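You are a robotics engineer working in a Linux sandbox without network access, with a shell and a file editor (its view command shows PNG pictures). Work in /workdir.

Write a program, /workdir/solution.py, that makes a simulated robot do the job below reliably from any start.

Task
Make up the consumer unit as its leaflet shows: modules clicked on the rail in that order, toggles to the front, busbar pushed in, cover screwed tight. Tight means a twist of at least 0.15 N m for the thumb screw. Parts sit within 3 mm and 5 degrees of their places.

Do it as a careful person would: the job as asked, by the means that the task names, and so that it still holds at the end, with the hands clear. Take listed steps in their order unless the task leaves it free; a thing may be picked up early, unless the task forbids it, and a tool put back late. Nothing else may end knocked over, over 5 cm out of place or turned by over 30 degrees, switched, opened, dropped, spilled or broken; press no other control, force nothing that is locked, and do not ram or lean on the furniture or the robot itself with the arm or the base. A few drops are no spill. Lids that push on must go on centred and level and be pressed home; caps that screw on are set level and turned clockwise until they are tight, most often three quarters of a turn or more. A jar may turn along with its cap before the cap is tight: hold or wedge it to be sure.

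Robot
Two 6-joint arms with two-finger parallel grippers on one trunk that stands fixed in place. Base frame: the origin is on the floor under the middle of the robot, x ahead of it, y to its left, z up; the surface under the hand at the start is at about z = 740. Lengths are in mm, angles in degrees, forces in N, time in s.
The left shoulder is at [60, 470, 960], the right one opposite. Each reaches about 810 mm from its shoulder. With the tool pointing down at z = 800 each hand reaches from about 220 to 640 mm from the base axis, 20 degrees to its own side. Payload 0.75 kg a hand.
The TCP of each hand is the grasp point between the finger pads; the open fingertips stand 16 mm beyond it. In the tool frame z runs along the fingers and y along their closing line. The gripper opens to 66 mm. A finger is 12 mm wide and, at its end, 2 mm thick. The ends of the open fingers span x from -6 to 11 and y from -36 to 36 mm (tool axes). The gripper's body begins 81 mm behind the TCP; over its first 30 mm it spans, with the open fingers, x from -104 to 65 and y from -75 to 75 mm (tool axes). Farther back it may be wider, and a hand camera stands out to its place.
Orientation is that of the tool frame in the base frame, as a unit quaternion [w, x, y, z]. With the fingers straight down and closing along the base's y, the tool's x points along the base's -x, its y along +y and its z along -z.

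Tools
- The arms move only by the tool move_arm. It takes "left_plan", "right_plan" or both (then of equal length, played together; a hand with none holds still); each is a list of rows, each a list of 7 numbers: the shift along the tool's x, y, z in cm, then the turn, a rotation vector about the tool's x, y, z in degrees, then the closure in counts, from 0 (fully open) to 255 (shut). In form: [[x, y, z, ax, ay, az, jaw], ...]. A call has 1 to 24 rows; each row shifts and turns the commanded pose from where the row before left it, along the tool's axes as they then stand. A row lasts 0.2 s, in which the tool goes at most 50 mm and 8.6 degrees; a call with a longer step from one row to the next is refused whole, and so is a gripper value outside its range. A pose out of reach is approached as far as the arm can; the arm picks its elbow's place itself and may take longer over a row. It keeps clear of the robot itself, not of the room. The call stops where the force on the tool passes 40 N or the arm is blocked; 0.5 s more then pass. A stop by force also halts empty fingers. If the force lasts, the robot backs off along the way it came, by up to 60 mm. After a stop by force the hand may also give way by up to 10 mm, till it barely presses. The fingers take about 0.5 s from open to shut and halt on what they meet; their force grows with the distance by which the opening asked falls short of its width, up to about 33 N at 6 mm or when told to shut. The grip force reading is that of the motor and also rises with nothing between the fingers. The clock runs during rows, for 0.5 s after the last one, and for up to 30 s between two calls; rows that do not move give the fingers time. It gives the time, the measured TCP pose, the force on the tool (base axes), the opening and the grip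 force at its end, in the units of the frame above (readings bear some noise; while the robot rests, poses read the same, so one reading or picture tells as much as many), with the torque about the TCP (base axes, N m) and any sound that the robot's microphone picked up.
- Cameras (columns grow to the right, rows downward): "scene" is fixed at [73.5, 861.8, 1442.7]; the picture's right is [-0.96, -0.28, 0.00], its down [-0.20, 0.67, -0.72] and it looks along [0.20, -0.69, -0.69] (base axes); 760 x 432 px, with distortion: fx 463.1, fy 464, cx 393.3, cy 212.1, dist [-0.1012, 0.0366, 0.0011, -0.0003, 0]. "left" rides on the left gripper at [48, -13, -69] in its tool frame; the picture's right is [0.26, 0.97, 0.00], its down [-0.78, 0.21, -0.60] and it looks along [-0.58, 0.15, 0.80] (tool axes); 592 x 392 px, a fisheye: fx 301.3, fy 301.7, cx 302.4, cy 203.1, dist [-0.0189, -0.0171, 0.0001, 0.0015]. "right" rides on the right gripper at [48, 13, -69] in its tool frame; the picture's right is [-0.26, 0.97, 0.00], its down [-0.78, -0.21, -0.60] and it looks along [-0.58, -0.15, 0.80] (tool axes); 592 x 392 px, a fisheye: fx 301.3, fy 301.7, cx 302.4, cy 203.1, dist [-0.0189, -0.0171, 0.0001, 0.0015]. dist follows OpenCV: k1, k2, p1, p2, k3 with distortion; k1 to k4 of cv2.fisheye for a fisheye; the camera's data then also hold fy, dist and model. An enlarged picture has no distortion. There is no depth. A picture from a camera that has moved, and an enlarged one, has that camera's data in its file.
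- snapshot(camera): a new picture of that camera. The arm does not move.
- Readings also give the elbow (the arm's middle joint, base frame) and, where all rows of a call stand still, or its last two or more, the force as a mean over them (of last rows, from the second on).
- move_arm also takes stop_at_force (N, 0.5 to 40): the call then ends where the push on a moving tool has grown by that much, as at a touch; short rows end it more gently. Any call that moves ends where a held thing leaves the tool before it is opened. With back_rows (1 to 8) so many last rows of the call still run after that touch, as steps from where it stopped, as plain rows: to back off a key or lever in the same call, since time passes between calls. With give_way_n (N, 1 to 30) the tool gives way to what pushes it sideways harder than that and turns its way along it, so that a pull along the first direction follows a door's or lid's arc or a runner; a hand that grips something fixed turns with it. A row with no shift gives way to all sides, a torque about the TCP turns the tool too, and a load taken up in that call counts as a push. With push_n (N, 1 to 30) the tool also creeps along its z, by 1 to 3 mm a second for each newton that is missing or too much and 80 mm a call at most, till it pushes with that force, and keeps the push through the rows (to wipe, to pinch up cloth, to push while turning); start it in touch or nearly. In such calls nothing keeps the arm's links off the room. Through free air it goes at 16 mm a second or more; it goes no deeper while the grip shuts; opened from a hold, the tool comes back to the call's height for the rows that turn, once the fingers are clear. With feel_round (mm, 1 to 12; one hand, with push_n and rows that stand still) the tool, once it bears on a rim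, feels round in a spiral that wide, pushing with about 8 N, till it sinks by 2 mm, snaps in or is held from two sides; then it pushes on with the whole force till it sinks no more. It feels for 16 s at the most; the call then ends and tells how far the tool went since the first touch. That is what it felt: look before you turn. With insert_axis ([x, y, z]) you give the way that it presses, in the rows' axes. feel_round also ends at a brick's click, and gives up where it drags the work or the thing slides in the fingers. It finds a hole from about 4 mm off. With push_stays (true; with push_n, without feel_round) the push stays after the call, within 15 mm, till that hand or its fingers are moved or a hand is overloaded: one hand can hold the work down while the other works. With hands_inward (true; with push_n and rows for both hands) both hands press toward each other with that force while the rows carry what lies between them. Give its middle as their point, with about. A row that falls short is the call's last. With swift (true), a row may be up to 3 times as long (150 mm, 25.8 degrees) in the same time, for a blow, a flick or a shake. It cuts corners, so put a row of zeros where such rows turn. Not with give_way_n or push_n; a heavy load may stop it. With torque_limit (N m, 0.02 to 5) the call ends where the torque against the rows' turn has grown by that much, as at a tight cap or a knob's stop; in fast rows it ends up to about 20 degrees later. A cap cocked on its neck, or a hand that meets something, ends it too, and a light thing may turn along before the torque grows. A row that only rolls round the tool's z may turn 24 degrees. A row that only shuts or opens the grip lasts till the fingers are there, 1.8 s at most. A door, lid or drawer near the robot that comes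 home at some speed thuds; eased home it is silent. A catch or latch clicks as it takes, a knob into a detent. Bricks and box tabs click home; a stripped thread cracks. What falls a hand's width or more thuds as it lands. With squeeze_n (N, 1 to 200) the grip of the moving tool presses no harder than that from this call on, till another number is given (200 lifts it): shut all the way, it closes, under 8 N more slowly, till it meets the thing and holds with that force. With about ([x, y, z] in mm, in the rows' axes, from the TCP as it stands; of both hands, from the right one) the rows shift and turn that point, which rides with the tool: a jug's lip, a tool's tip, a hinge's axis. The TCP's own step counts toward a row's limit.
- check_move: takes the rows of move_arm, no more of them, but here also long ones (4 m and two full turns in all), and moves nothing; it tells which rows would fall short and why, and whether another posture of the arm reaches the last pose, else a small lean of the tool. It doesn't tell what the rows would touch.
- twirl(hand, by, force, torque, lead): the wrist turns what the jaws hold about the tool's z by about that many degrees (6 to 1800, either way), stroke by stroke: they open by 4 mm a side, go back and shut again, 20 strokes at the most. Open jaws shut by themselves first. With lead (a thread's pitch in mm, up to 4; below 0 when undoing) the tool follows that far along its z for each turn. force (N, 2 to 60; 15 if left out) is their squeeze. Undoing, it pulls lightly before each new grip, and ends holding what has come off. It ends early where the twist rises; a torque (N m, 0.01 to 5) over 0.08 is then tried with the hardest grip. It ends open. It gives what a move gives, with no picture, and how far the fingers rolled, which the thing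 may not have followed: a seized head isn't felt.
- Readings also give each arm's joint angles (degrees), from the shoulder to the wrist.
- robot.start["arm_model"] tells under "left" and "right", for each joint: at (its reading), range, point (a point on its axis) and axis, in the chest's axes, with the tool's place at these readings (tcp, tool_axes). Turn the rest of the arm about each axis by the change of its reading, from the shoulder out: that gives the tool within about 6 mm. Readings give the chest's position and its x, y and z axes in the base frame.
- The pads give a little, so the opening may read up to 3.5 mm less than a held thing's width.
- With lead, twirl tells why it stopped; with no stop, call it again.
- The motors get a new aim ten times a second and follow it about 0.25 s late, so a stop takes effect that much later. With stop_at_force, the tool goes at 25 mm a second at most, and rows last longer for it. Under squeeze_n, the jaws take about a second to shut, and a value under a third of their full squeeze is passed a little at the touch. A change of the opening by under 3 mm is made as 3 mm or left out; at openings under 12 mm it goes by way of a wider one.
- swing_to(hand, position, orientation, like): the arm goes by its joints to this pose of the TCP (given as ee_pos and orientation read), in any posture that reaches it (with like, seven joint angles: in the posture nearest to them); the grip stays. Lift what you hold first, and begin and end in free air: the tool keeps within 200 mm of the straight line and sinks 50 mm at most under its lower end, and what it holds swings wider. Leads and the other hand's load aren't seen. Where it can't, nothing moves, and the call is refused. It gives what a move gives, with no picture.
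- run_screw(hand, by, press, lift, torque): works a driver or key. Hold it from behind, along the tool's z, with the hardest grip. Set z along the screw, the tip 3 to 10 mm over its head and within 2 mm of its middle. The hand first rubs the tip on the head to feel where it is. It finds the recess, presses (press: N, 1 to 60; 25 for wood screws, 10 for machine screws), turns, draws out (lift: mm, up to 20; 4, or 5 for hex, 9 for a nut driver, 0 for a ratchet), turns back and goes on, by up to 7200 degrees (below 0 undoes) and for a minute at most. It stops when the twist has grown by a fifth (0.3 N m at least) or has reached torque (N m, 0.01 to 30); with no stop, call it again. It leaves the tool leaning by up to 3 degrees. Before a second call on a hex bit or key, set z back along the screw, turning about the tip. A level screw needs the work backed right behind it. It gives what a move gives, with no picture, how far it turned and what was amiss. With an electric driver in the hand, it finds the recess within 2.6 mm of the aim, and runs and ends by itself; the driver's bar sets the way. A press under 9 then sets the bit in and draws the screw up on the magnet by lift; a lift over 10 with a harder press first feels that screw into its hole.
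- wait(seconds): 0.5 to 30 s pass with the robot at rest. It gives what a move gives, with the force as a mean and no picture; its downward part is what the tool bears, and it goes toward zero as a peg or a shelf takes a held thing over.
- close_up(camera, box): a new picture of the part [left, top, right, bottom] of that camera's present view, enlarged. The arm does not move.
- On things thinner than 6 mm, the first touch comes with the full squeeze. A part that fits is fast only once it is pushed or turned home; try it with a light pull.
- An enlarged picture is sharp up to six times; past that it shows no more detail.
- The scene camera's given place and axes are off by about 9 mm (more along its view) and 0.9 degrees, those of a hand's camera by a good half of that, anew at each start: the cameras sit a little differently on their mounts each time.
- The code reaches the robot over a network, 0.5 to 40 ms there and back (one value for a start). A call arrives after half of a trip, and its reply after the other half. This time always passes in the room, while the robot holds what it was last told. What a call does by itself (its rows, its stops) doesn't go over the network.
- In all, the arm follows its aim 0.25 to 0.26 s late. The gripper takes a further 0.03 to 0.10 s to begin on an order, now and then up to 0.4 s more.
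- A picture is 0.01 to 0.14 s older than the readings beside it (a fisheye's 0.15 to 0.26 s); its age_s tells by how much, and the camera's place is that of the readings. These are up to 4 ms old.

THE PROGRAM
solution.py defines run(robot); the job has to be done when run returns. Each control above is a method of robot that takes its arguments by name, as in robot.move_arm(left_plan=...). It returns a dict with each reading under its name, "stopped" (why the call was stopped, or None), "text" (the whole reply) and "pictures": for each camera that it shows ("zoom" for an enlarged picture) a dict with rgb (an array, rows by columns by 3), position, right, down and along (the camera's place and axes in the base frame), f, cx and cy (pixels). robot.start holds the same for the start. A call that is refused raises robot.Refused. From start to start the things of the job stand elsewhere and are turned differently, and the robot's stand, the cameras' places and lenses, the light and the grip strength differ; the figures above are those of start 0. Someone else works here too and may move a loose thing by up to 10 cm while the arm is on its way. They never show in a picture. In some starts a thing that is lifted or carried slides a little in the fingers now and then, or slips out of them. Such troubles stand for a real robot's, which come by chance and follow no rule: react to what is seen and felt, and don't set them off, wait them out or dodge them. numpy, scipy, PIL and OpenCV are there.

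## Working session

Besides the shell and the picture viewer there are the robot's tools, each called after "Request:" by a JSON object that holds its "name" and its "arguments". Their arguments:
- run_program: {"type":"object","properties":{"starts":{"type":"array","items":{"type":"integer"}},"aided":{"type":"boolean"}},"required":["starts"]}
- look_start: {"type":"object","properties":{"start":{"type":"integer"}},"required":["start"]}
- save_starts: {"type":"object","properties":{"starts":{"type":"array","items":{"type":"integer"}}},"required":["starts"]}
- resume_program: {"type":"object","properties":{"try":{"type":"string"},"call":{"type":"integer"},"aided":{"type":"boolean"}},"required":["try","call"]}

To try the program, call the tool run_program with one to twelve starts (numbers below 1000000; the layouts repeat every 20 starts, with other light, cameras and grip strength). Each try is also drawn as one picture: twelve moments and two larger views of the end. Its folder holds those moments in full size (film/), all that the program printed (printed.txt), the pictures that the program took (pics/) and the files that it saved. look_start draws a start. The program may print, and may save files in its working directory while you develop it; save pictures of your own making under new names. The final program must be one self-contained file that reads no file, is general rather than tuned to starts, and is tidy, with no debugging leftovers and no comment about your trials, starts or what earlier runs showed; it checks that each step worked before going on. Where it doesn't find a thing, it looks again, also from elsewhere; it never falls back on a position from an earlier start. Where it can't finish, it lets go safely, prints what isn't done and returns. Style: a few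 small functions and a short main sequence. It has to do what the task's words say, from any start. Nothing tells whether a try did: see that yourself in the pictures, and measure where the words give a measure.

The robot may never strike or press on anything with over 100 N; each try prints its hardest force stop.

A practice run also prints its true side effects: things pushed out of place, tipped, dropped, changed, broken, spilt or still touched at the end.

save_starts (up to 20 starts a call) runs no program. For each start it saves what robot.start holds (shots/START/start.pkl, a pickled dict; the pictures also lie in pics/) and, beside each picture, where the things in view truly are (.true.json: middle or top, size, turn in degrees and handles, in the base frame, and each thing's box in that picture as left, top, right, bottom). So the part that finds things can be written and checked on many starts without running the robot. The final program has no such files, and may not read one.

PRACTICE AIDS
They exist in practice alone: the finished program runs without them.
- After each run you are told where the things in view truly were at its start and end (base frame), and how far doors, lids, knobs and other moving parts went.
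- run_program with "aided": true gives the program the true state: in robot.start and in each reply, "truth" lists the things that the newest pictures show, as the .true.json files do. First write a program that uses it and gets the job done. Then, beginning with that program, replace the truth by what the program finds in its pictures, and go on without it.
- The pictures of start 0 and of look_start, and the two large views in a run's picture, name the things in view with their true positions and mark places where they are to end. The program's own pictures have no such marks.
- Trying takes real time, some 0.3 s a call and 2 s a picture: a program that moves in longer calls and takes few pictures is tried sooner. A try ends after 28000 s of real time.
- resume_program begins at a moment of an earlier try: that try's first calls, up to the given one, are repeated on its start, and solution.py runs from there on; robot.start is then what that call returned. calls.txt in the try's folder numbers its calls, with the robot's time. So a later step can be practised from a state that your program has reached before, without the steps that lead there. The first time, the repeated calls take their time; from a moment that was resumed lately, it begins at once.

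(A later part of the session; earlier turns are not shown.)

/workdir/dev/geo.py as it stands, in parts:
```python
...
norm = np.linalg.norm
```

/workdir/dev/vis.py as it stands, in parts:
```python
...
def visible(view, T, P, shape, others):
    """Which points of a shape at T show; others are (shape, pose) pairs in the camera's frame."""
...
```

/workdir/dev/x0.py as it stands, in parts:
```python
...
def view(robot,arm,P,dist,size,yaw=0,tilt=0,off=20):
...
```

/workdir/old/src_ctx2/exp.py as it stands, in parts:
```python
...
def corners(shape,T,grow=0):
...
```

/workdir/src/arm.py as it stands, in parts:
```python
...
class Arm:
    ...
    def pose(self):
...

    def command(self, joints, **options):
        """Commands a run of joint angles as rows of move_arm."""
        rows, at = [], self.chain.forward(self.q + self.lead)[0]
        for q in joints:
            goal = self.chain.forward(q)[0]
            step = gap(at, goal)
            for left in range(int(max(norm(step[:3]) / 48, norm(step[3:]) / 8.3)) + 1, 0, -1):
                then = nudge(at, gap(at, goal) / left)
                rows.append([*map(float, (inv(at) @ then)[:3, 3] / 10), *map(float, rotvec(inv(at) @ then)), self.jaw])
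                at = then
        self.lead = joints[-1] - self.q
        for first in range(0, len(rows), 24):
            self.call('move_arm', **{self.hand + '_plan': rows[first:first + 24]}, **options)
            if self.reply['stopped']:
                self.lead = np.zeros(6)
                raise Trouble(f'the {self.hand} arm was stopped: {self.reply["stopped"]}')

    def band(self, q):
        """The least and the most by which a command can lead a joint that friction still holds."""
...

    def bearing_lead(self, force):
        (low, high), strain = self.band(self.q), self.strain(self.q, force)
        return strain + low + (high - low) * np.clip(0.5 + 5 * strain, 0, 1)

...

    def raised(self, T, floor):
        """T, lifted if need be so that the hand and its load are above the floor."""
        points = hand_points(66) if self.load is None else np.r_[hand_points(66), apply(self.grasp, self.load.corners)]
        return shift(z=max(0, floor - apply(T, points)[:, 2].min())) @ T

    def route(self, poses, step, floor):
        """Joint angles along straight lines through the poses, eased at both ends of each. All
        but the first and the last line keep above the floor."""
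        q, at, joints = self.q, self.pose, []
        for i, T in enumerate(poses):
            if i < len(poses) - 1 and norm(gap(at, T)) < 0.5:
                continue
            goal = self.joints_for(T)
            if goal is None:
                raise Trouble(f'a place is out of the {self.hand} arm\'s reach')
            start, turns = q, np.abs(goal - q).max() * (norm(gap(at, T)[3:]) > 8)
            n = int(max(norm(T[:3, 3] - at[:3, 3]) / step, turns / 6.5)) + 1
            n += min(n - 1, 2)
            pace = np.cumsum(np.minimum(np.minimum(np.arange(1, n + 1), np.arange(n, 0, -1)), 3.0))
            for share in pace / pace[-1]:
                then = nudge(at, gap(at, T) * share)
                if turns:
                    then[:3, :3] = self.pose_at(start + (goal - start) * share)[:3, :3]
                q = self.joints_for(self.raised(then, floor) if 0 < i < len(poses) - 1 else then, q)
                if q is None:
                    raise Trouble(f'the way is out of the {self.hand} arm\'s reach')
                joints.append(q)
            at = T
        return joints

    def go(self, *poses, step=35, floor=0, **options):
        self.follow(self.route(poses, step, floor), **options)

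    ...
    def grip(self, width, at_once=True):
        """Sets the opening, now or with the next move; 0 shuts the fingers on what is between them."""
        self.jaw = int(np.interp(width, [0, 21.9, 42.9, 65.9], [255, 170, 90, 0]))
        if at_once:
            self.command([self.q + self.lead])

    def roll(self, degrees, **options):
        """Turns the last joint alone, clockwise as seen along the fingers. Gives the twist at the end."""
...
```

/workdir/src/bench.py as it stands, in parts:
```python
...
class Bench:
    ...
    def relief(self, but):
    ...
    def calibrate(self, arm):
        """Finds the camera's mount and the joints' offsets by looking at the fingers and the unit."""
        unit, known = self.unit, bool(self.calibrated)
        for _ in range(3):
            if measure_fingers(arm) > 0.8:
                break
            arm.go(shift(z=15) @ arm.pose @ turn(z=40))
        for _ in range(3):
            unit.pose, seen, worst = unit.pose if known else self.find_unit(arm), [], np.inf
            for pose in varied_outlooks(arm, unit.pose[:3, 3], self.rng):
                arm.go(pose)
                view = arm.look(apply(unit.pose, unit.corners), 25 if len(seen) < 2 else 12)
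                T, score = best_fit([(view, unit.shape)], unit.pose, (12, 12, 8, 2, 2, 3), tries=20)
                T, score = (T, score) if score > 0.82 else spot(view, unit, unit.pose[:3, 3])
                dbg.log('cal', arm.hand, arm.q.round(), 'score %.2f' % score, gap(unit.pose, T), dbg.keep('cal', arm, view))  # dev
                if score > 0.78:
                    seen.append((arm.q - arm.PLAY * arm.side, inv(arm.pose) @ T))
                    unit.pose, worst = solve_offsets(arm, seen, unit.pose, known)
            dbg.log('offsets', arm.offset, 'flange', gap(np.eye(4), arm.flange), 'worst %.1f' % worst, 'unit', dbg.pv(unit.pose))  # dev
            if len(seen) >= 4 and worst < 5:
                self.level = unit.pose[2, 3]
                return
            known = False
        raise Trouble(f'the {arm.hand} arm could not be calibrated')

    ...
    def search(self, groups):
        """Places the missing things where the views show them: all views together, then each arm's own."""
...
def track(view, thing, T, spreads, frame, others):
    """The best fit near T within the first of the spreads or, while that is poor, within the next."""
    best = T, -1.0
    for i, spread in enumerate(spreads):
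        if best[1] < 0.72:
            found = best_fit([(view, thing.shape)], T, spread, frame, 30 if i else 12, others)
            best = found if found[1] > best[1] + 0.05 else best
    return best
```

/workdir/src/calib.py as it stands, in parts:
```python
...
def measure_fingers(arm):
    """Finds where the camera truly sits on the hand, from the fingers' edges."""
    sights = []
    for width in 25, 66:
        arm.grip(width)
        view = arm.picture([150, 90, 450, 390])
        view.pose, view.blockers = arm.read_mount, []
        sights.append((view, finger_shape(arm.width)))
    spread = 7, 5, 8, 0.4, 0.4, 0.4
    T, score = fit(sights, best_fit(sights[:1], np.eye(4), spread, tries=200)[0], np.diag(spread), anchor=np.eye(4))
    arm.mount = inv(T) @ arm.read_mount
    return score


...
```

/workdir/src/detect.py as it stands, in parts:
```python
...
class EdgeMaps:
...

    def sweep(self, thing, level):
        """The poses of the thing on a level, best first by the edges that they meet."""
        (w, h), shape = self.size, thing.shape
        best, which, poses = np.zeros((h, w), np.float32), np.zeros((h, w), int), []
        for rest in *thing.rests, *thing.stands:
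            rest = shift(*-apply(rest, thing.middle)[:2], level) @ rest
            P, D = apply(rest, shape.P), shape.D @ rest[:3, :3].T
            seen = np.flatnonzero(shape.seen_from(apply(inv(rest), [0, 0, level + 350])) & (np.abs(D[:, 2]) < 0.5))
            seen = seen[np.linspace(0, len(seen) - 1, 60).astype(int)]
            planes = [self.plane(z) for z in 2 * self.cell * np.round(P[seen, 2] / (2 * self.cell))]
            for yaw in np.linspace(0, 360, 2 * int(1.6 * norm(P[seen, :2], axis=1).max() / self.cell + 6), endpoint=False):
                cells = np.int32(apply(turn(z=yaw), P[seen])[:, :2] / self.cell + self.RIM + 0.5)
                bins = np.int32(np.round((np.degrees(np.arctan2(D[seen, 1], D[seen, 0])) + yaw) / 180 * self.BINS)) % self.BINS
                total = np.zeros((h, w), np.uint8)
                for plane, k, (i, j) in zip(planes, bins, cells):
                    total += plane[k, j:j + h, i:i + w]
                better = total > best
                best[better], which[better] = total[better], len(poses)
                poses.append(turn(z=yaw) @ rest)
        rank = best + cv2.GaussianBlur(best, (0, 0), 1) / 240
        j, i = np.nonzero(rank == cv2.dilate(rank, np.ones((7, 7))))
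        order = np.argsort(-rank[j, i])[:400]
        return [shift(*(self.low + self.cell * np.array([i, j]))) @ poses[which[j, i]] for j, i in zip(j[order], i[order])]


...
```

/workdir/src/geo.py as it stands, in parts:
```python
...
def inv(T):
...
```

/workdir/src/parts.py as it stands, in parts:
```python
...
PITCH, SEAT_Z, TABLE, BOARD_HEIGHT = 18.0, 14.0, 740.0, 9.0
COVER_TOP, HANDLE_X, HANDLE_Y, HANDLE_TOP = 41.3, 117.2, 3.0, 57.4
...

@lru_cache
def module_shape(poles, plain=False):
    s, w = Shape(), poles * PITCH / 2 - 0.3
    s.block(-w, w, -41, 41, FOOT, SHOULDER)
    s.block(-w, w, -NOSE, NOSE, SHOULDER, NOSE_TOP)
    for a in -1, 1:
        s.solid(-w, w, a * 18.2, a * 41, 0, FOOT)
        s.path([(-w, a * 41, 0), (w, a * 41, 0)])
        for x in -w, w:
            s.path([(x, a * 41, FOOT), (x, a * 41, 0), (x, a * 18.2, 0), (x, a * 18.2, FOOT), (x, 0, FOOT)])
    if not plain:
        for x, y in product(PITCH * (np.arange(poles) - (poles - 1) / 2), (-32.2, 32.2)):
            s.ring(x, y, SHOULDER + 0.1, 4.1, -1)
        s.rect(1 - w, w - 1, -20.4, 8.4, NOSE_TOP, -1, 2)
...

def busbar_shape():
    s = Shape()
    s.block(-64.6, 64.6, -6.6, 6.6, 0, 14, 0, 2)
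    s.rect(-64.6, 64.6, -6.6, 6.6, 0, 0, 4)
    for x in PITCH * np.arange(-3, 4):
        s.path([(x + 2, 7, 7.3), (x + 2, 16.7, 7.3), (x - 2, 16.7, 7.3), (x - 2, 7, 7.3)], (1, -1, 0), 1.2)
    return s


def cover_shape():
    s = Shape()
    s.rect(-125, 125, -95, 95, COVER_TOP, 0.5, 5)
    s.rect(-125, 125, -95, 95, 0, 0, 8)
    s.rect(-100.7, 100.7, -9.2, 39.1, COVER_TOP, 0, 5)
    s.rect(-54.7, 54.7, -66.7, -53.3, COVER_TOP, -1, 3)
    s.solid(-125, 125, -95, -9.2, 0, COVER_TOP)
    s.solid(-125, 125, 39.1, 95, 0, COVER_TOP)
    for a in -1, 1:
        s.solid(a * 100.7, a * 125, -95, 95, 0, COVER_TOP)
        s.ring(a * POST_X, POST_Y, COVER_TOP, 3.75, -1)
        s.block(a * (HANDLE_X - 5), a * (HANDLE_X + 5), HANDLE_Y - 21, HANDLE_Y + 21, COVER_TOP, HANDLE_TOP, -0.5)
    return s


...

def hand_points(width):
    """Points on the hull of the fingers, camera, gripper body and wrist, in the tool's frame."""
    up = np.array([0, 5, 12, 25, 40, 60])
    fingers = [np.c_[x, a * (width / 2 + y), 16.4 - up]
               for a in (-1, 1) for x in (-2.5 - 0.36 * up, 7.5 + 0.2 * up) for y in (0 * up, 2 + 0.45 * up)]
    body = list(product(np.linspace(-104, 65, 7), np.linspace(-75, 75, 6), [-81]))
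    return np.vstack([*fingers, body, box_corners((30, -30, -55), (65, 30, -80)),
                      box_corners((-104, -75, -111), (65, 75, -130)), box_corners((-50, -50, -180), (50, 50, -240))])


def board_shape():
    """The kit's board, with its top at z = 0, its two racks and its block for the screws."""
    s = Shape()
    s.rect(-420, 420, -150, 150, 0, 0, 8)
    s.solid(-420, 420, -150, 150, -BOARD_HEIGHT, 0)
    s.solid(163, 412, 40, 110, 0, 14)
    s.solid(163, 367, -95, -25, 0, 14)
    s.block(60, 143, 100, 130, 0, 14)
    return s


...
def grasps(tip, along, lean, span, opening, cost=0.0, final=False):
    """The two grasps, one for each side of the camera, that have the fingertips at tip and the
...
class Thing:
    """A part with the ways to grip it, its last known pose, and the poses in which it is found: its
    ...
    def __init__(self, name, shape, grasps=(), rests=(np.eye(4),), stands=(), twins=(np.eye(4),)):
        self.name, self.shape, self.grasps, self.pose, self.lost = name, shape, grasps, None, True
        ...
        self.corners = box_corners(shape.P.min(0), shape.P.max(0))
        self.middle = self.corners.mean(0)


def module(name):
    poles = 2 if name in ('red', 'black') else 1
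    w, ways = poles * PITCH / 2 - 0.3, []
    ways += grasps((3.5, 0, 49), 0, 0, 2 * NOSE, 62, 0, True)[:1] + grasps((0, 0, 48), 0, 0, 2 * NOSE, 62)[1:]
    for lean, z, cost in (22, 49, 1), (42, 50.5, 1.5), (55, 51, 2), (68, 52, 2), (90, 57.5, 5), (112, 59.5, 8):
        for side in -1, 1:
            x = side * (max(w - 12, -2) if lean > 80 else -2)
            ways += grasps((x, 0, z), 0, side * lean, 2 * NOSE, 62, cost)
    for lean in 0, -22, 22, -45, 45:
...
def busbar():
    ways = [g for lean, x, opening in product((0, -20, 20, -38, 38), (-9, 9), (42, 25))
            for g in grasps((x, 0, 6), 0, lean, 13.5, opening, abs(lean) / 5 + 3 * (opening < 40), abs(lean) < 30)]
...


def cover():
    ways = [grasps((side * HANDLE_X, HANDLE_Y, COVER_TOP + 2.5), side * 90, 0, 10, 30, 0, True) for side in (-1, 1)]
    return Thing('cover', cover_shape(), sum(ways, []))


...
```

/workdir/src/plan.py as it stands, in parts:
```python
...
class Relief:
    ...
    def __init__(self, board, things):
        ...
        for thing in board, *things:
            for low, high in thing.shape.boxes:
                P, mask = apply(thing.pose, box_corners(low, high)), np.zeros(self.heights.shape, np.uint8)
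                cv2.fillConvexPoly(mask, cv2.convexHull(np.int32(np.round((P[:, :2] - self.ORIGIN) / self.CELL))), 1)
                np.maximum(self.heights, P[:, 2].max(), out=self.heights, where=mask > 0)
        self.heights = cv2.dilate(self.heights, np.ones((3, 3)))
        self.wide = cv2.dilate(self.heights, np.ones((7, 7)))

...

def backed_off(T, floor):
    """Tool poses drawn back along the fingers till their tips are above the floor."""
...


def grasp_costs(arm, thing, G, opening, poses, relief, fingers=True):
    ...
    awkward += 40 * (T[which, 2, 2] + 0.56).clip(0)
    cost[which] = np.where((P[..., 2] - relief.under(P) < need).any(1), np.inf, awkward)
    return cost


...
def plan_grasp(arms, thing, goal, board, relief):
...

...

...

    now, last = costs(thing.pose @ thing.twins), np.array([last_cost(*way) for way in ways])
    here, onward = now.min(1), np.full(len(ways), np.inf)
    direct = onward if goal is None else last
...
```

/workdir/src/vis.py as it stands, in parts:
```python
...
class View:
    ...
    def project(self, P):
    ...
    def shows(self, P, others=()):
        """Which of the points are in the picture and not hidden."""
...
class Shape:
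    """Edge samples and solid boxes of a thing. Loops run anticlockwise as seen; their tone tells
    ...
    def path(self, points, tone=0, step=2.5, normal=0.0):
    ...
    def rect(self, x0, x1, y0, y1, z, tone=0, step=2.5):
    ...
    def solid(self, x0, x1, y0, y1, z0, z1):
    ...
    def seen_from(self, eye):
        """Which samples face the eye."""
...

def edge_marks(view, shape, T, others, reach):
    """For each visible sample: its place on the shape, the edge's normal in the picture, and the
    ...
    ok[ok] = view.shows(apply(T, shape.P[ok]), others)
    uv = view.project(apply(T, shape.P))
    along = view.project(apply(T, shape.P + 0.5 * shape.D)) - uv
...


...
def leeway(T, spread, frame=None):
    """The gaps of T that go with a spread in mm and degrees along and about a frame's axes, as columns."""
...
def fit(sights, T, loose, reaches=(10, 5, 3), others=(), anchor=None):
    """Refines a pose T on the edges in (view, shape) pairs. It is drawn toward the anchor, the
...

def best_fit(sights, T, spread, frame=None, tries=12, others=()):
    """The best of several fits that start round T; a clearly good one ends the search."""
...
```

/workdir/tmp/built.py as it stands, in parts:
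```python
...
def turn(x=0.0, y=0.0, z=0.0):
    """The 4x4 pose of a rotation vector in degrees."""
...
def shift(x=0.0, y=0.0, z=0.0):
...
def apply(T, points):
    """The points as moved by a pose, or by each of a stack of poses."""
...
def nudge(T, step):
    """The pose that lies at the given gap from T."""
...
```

View /workdir/tmp/a.png

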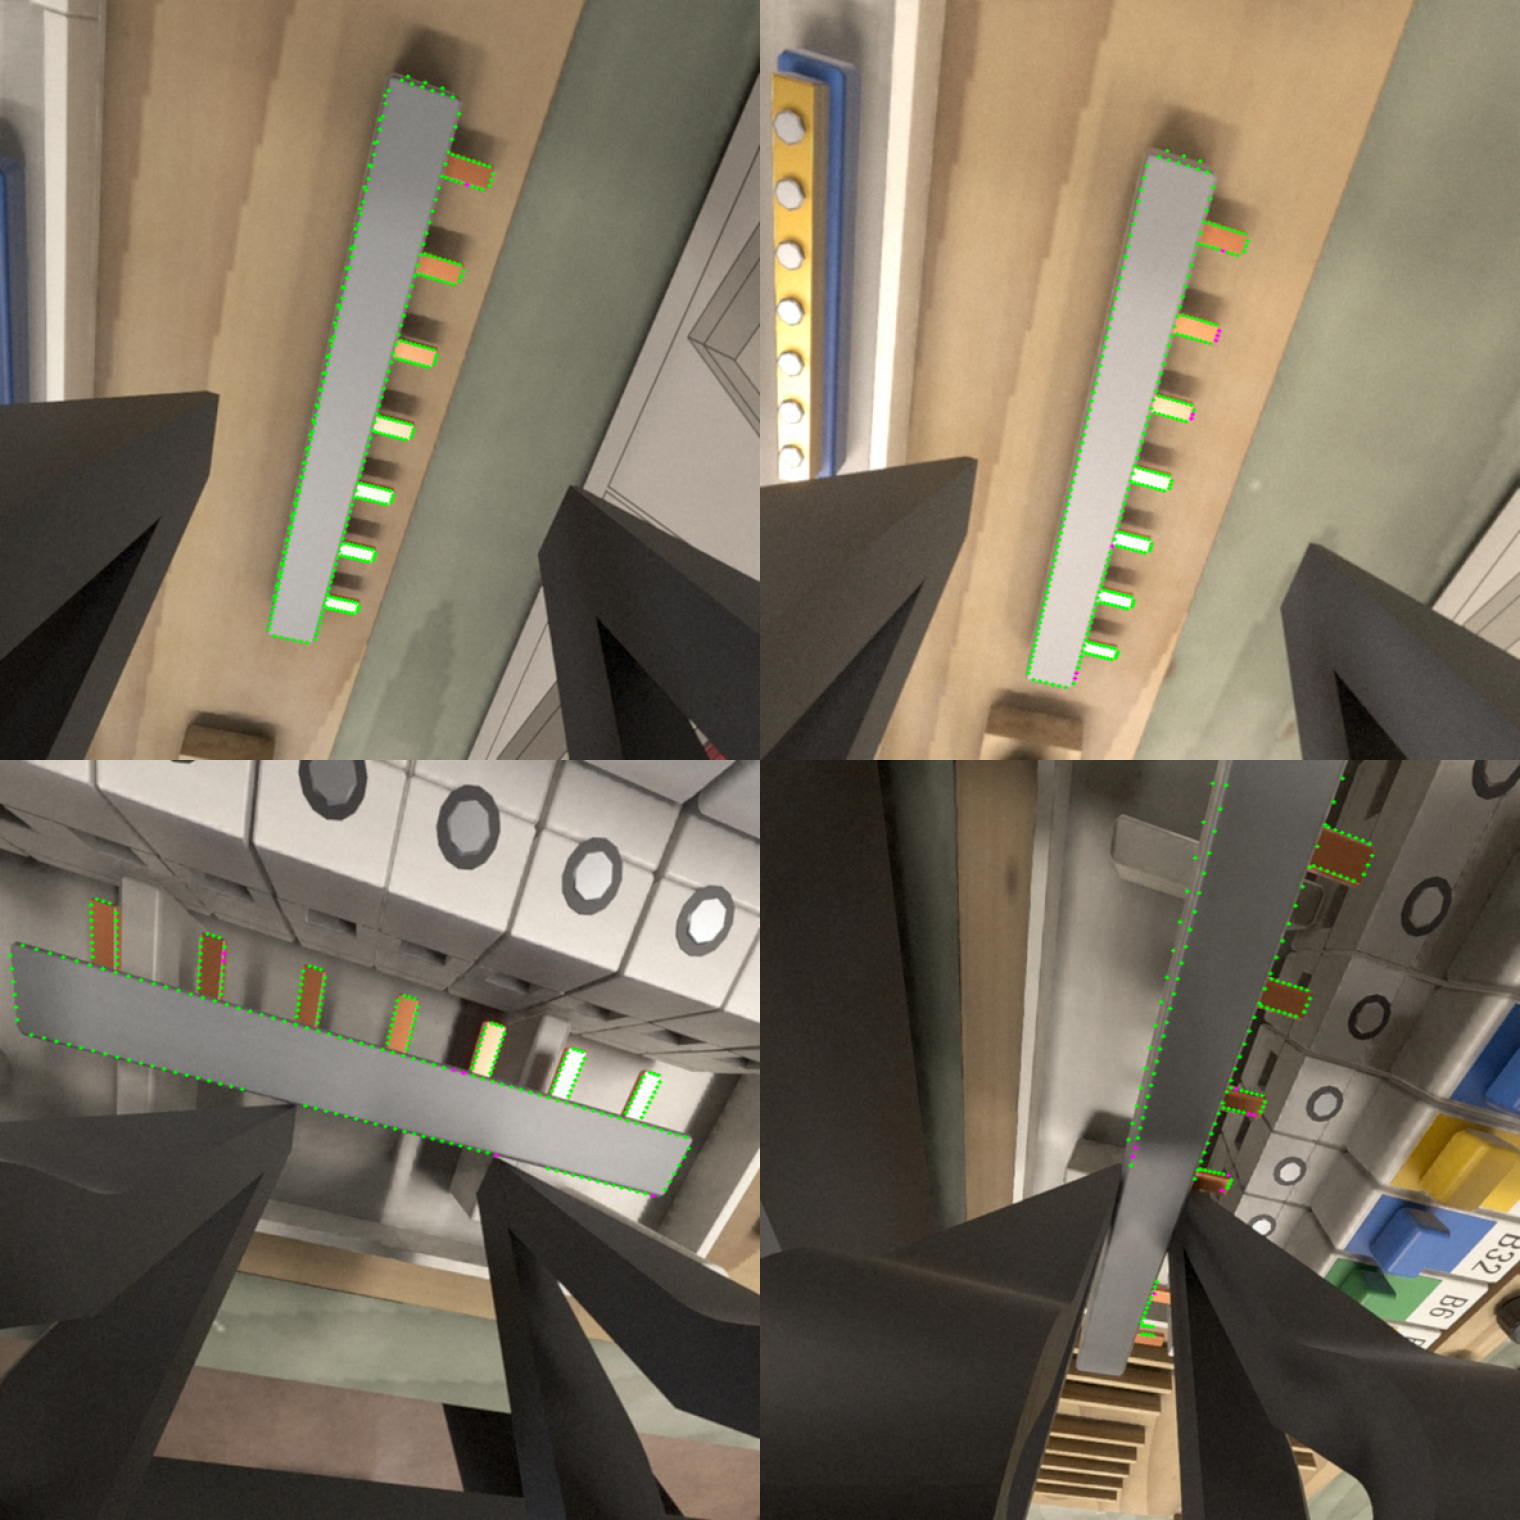

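```bash
cd /workdir; cp -r src old/src_035; python3 - <<'E'
import re
def sub(f,a,b,n=1):
    s=open('src/'+f).read(); assert a in s,(f,a); open('src/'+f,'w').write(s.replace(a,b,n))
def between(f,a,b,new):
    s=open('src/'+f).read(); i=s.index(a); j=s.index(b,i) if b else len(s); open('src/'+f,'w').write(s[:i]+new+s[j:])

# ---- vis
between('vis.py','def edge_marks','    uv = view.project(apply(T, shape.P))','''def visible(view, shape, T, others):
    """Which samples of the shape at T the view shows."""
    ok = shape.seen_from(apply(inv(T), view.pose[:3, 3]))
    ok[ok] = view.shows(apply(T, shape.P[ok]), others)
    return ok


def edge_marks(view, shape, T, others, reach):
    """For each visible sample: its place on the shape, the edge's normal in the picture, and the
    places along that normal and the strengths of the three best edges within reach pixels."""
    ok = visible(view, shape, T, others)
''')
between('vis.py','def best_fit',None,'''def best_fit(view, shape, T, spread, frame=None, tries=12, others=()):
    """The best of several fits that start round T; a clearly good one ends the search. A fit
    gains nothing by hiding the shape."""
    loose, best, expected = leeway(T, spread, frame), (T, 0.0), visible(view, shape, T, others).sum()
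    for i, step in enumerate(np.random.default_rng(0).normal(size=(tries, 6)) @ loose.T):
        found, score = fit([(view, shape)], nudge(T, 0.8 * step * (i > 0)), loose, (20, 10, 5, 3), others, T)
        score *= min(1, visible(view, shape, found, others).sum() / (0.8 * expected + 1))
        best = max(best, (found, score), key=lambda r: r[1])
        if best[1] > 0.88:
            break
    return best
''')
sub('calib.py','best_fit(sights[:1], np.eye(4)','best_fit(*sights[0], np.eye(4)')
sub('detect.py','best_fit([(view, thing.shape)], T,','best_fit(view, thing.shape, T,')
sub('bench.py','best_fit([(view, unit.shape)], unit.pose','best_fit(view, unit.shape, unit.pose')
sub('bench.py','best_fit([(view, thing.shape)], T,','best_fit(view, thing.shape, T,')

# ---- parts
between('parts.py','def busbar_shape','def cover_shape','''def busbar_shape():
    s = Shape()
    s.solid(-65, 65, -6.9, 6.9, 0, 13.6)
    s.rect(-64.6, 64.6, -6.6, 6.6, 14, 0, 2)
    s.rect(-65, 65, -6.9, 6.9, 0.3, 0, 4)
    for x in PITCH * np.arange(-3, 4):
        s.path([(x + 2, 7, 7.3), (x + 2, 16.7, 7.3), (x - 2, 16.7, 7.3), (x - 2, 7, 7.3)], 0, 1.2)
    return s


''')
between('parts.py','def hand_points','def board_shape','''@lru_cache
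def hand_points(width):
    """Points on the fingers, and in their rail, the camera, its bracket and the wrist, in the tool's frame."""
    up = np.array([0, 5, 12, 25, 40, 60])
    fingers = [np.c_[x, a * (width / 2 + y), 16.4 - up]
               for a in (-1, 1) for x in (-2.5 - 0.36 * up, 7.5 + 0.2 * up) for y in (0 * up, 2 + 0.45 * up)]
    body = [product((-25, 0, 25), np.linspace(-78, 78, 7), (-81, -103)), product((44, 67), (-27, 0, 27), (-68, -100)),
            product((-52, -78, -104), (-26, 0, 26), [-104]), product([-118], (-26, 0, 26), (-120, -145)),
            product((-38, 0, 38), (-36, 36), range(-110, -241, -26))]
    return np.vstack([*fingers, *map(list, body)])


''')
sub('parts.py',"product((0, -20, 20, -38, 38), (-9, 9), (42, 25))","product((0, -20, 20, -38, 38), (-9, 9), (42, 19))")
sub('parts.py',"""    ways = [grasps((side * HANDLE_X, HANDLE_Y, COVER_TOP + 2.5), side * 90, 0, 10, 30, 0, True) for side in (-1, 1)]
    return Thing('cover', cover_shape(), sum(ways, []))""","""    ways = [g for side in (-1, 1) for z, opening, cost in ((2.5, 30, 0), (5, 17, 3))
            for g in grasps((side * HANDLE_X, HANDLE_Y, COVER_TOP + z), side * 90, 0, 11.5, opening, cost, True)]
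    return Thing('cover', cover_shape(), ways)""")
sub('parts.py',"""        self.middle = self.corners.mean(0)
""","""        self.middle = self.corners.mean(0)
        self.size = norm(self.corners[-1] - self.middle)
        self.mishaps = defaultdict(int)         # by hand and grasp

    def tumbles(self):
        \"\"\"Poses in which it may lie after a fall, leaning or lying on something else.\"\"\"
        slopes, lifts = (range(0, 106, 15), (0, 12)) if self.size < 62 else ((0, 12), (0, 12, 24, 36))
        turns = [turn(slope * np.cos(a), slope * np.sin(a)) for slope in slopes
                 for a in np.linspace(0, 2 * np.pi, int(24 * np.sin(np.radians(slope))) or 1, endpoint=False)]
        return [shift(z=lift - apply(T, self.shape.P)[:, 2].min()) @ T for T in turns for lift in lifts]
""")

# ---- arm
between('arm.py','    def bearing_lead','    def raised','''    def let_up(self):
        """Stops bearing on what the tool touches."""
        self.command([self.q + np.mean(self.band(self.q), 0)] * 2)

    def follow(self, joints, force=None):
        """Takes the links through a run of joint angles, leading each joint by its friction and by the force
        with which the tool is to bear on something. Through free air, it learns from what the joints fall short."""
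        at, aim, way, commands, before = self.q - self.PLAY * self.side, self.q + self.lead, np.zeros(6), [], self.q
        strain = 0 if force is None else self.strain(joints[-1], force)
        for q in *joints, joints[-1]:
            low, high = self.band(q) + q + strain + np.outer([-1, 1], self.PLAY)
            step = np.sign(q - at) * (np.abs(q - at) > 0.04)
            aim = np.select([step > 0, step < 0], [high, low], np.clip(aim, low, high))
            at, way = np.where(step, q, at), np.where(step, step, way)
            commands.append(aim)
        self.command(commands)
        if force is None:
            low, high = self.band(self.q)
            moved = (way != 0) & (np.abs(self.q - before) > 0.04)
            self.lead = np.clip(self.lead + 0.55 * moved * (np.where(way > 0, high, low) - self.lead), low, high)

''')
sub('arm.py','def command(self, joints, **options):','def command(self, joints):')
sub('arm.py',"rows[first:first + 24]}, **options)","rows[first:first + 24]})")
sub('arm.py','''    def route(self''','''    def withdrawn(self, T, floor):
        """T, drawn up along the fingers' flats till the hand is above the floor."""
        way = [0, 0, 1] - T[2, 1] * T[:3, 1]
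        return shift(*way / max(way[2], 0.3) * (self.raised(T, floor) - T)[2, 3]) @ T

    def route(self''')
sub('arm.py','''    def go(self, *poses, step=35, floor=0, **options):
        self.follow(self.route(poses, step, floor), **options)''','''    def go(self, *poses, step=35, floor=0, force=None):
        self.follow(self.route(poses, step, floor), force)''')
sub('arm.py','''            self.command([self.q + self.lead])

    def roll''','''            self.command([self.q + self.lead] * 3)

    def roll''')

# ---- detect
sub('detect.py','''    def sweep(self, thing, level):
        """The poses of the thing on a level, best first by the edges that they meet."""''','''    def sweep(self, thing, level, tumbled=False):
        """The poses of the thing on a level, best first by the edges that they meet."""''')
sub('detect.py',"        for rest in *thing.rests, *thing.stands:\n            rest = shift(*-apply","        for rest in thing.tumbles() if tumbled else [*thing.rests, *thing.stands]:\n            rest = shift(*-apply")

# ---- plan
sub('plan.py',"""            for low, high in thing.shape.boxes:
""","""            for low, high in *thing.shape.boxes, thing.corners[[0, -1]] * [1, 1, 0.05]:
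""")
between('plan.py','        self.heights = cv2.dilate(self.heights','def backed_off','''        self.maps = np.array([cv2.dilate(self.heights, np.ones((n, n))) for n in (3, 9)])

    def under(self, P, wide=False):
        ij = np.int32((P[..., :2] - self.ORIGIN) / self.CELL + 0.5).clip(0, np.array(self.heights.shape[::-1]) - 1)
        return self.maps[np.int8(wide), ij[..., 1], ij[..., 0]]


''')
sub('plan.py',"cost[which] = np.where((P[..., 2] - relief.under(P) < need).any(1), np.inf, awkward)","cost[which] = np.where((P[..., 2] - relief.under(P, points[:, 2] < -60) < need).any(1), np.inf, awkward)")
sub('plan.py',"    here, onward = now.min(1), np.full(len(ways), np.inf)","    here = now.min(1) + [4 * thing.mishaps[arm.hand, g.pose.tobytes()] for arm, g in ways]\n    onward = np.full(len(ways), np.inf)")
E
grep -n "board" src/plan.py | head -20
```

```text
6:CARRY, HOVER, REGRASP = 102, 90, 10         # heights over the board for loads and fingertips; the cost of a regrasp
13:    def __init__(self, board, things):
14:        self.level = board.pose[2, 3]
16:        behind = (xy - board.pose[:2, 3]) @ board.pose[:2, 1] - 185
19:        for thing in board, *things:
56:def free_places(thing, board, relief):
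57:    """Poses in which the thing can be put down on the board or just beside it, and how cramped each is."""
58:    grid = np.array([board.pose @ shift(x, y) for x in range(-400, 521, 20) for y in range(-133, 140, 10)])
75:def plan_grasp(arms, thing, goal, board, relief):
94:        places, cramp = free_places(thing, board, relief)
```

```bash
cd /workdir; cp stub.py solution.py; cat stub.py; wc -l src/*.py
```

```text
import sys; sys.path.insert(0,'/workdir/src')
from exp import *
def run(robot): work(robot,leaf=True)
  251 src/arm.py
  179 src/bench.py
   63 src/calib.py
   71 src/dbg.py
  180 src/detect.py
   26 src/exp.py
   76 src/geo.py
  400 src/job.py
  196 src/parts.py
  104 src/plan.py
  184 src/vis.py
 1730 total
```

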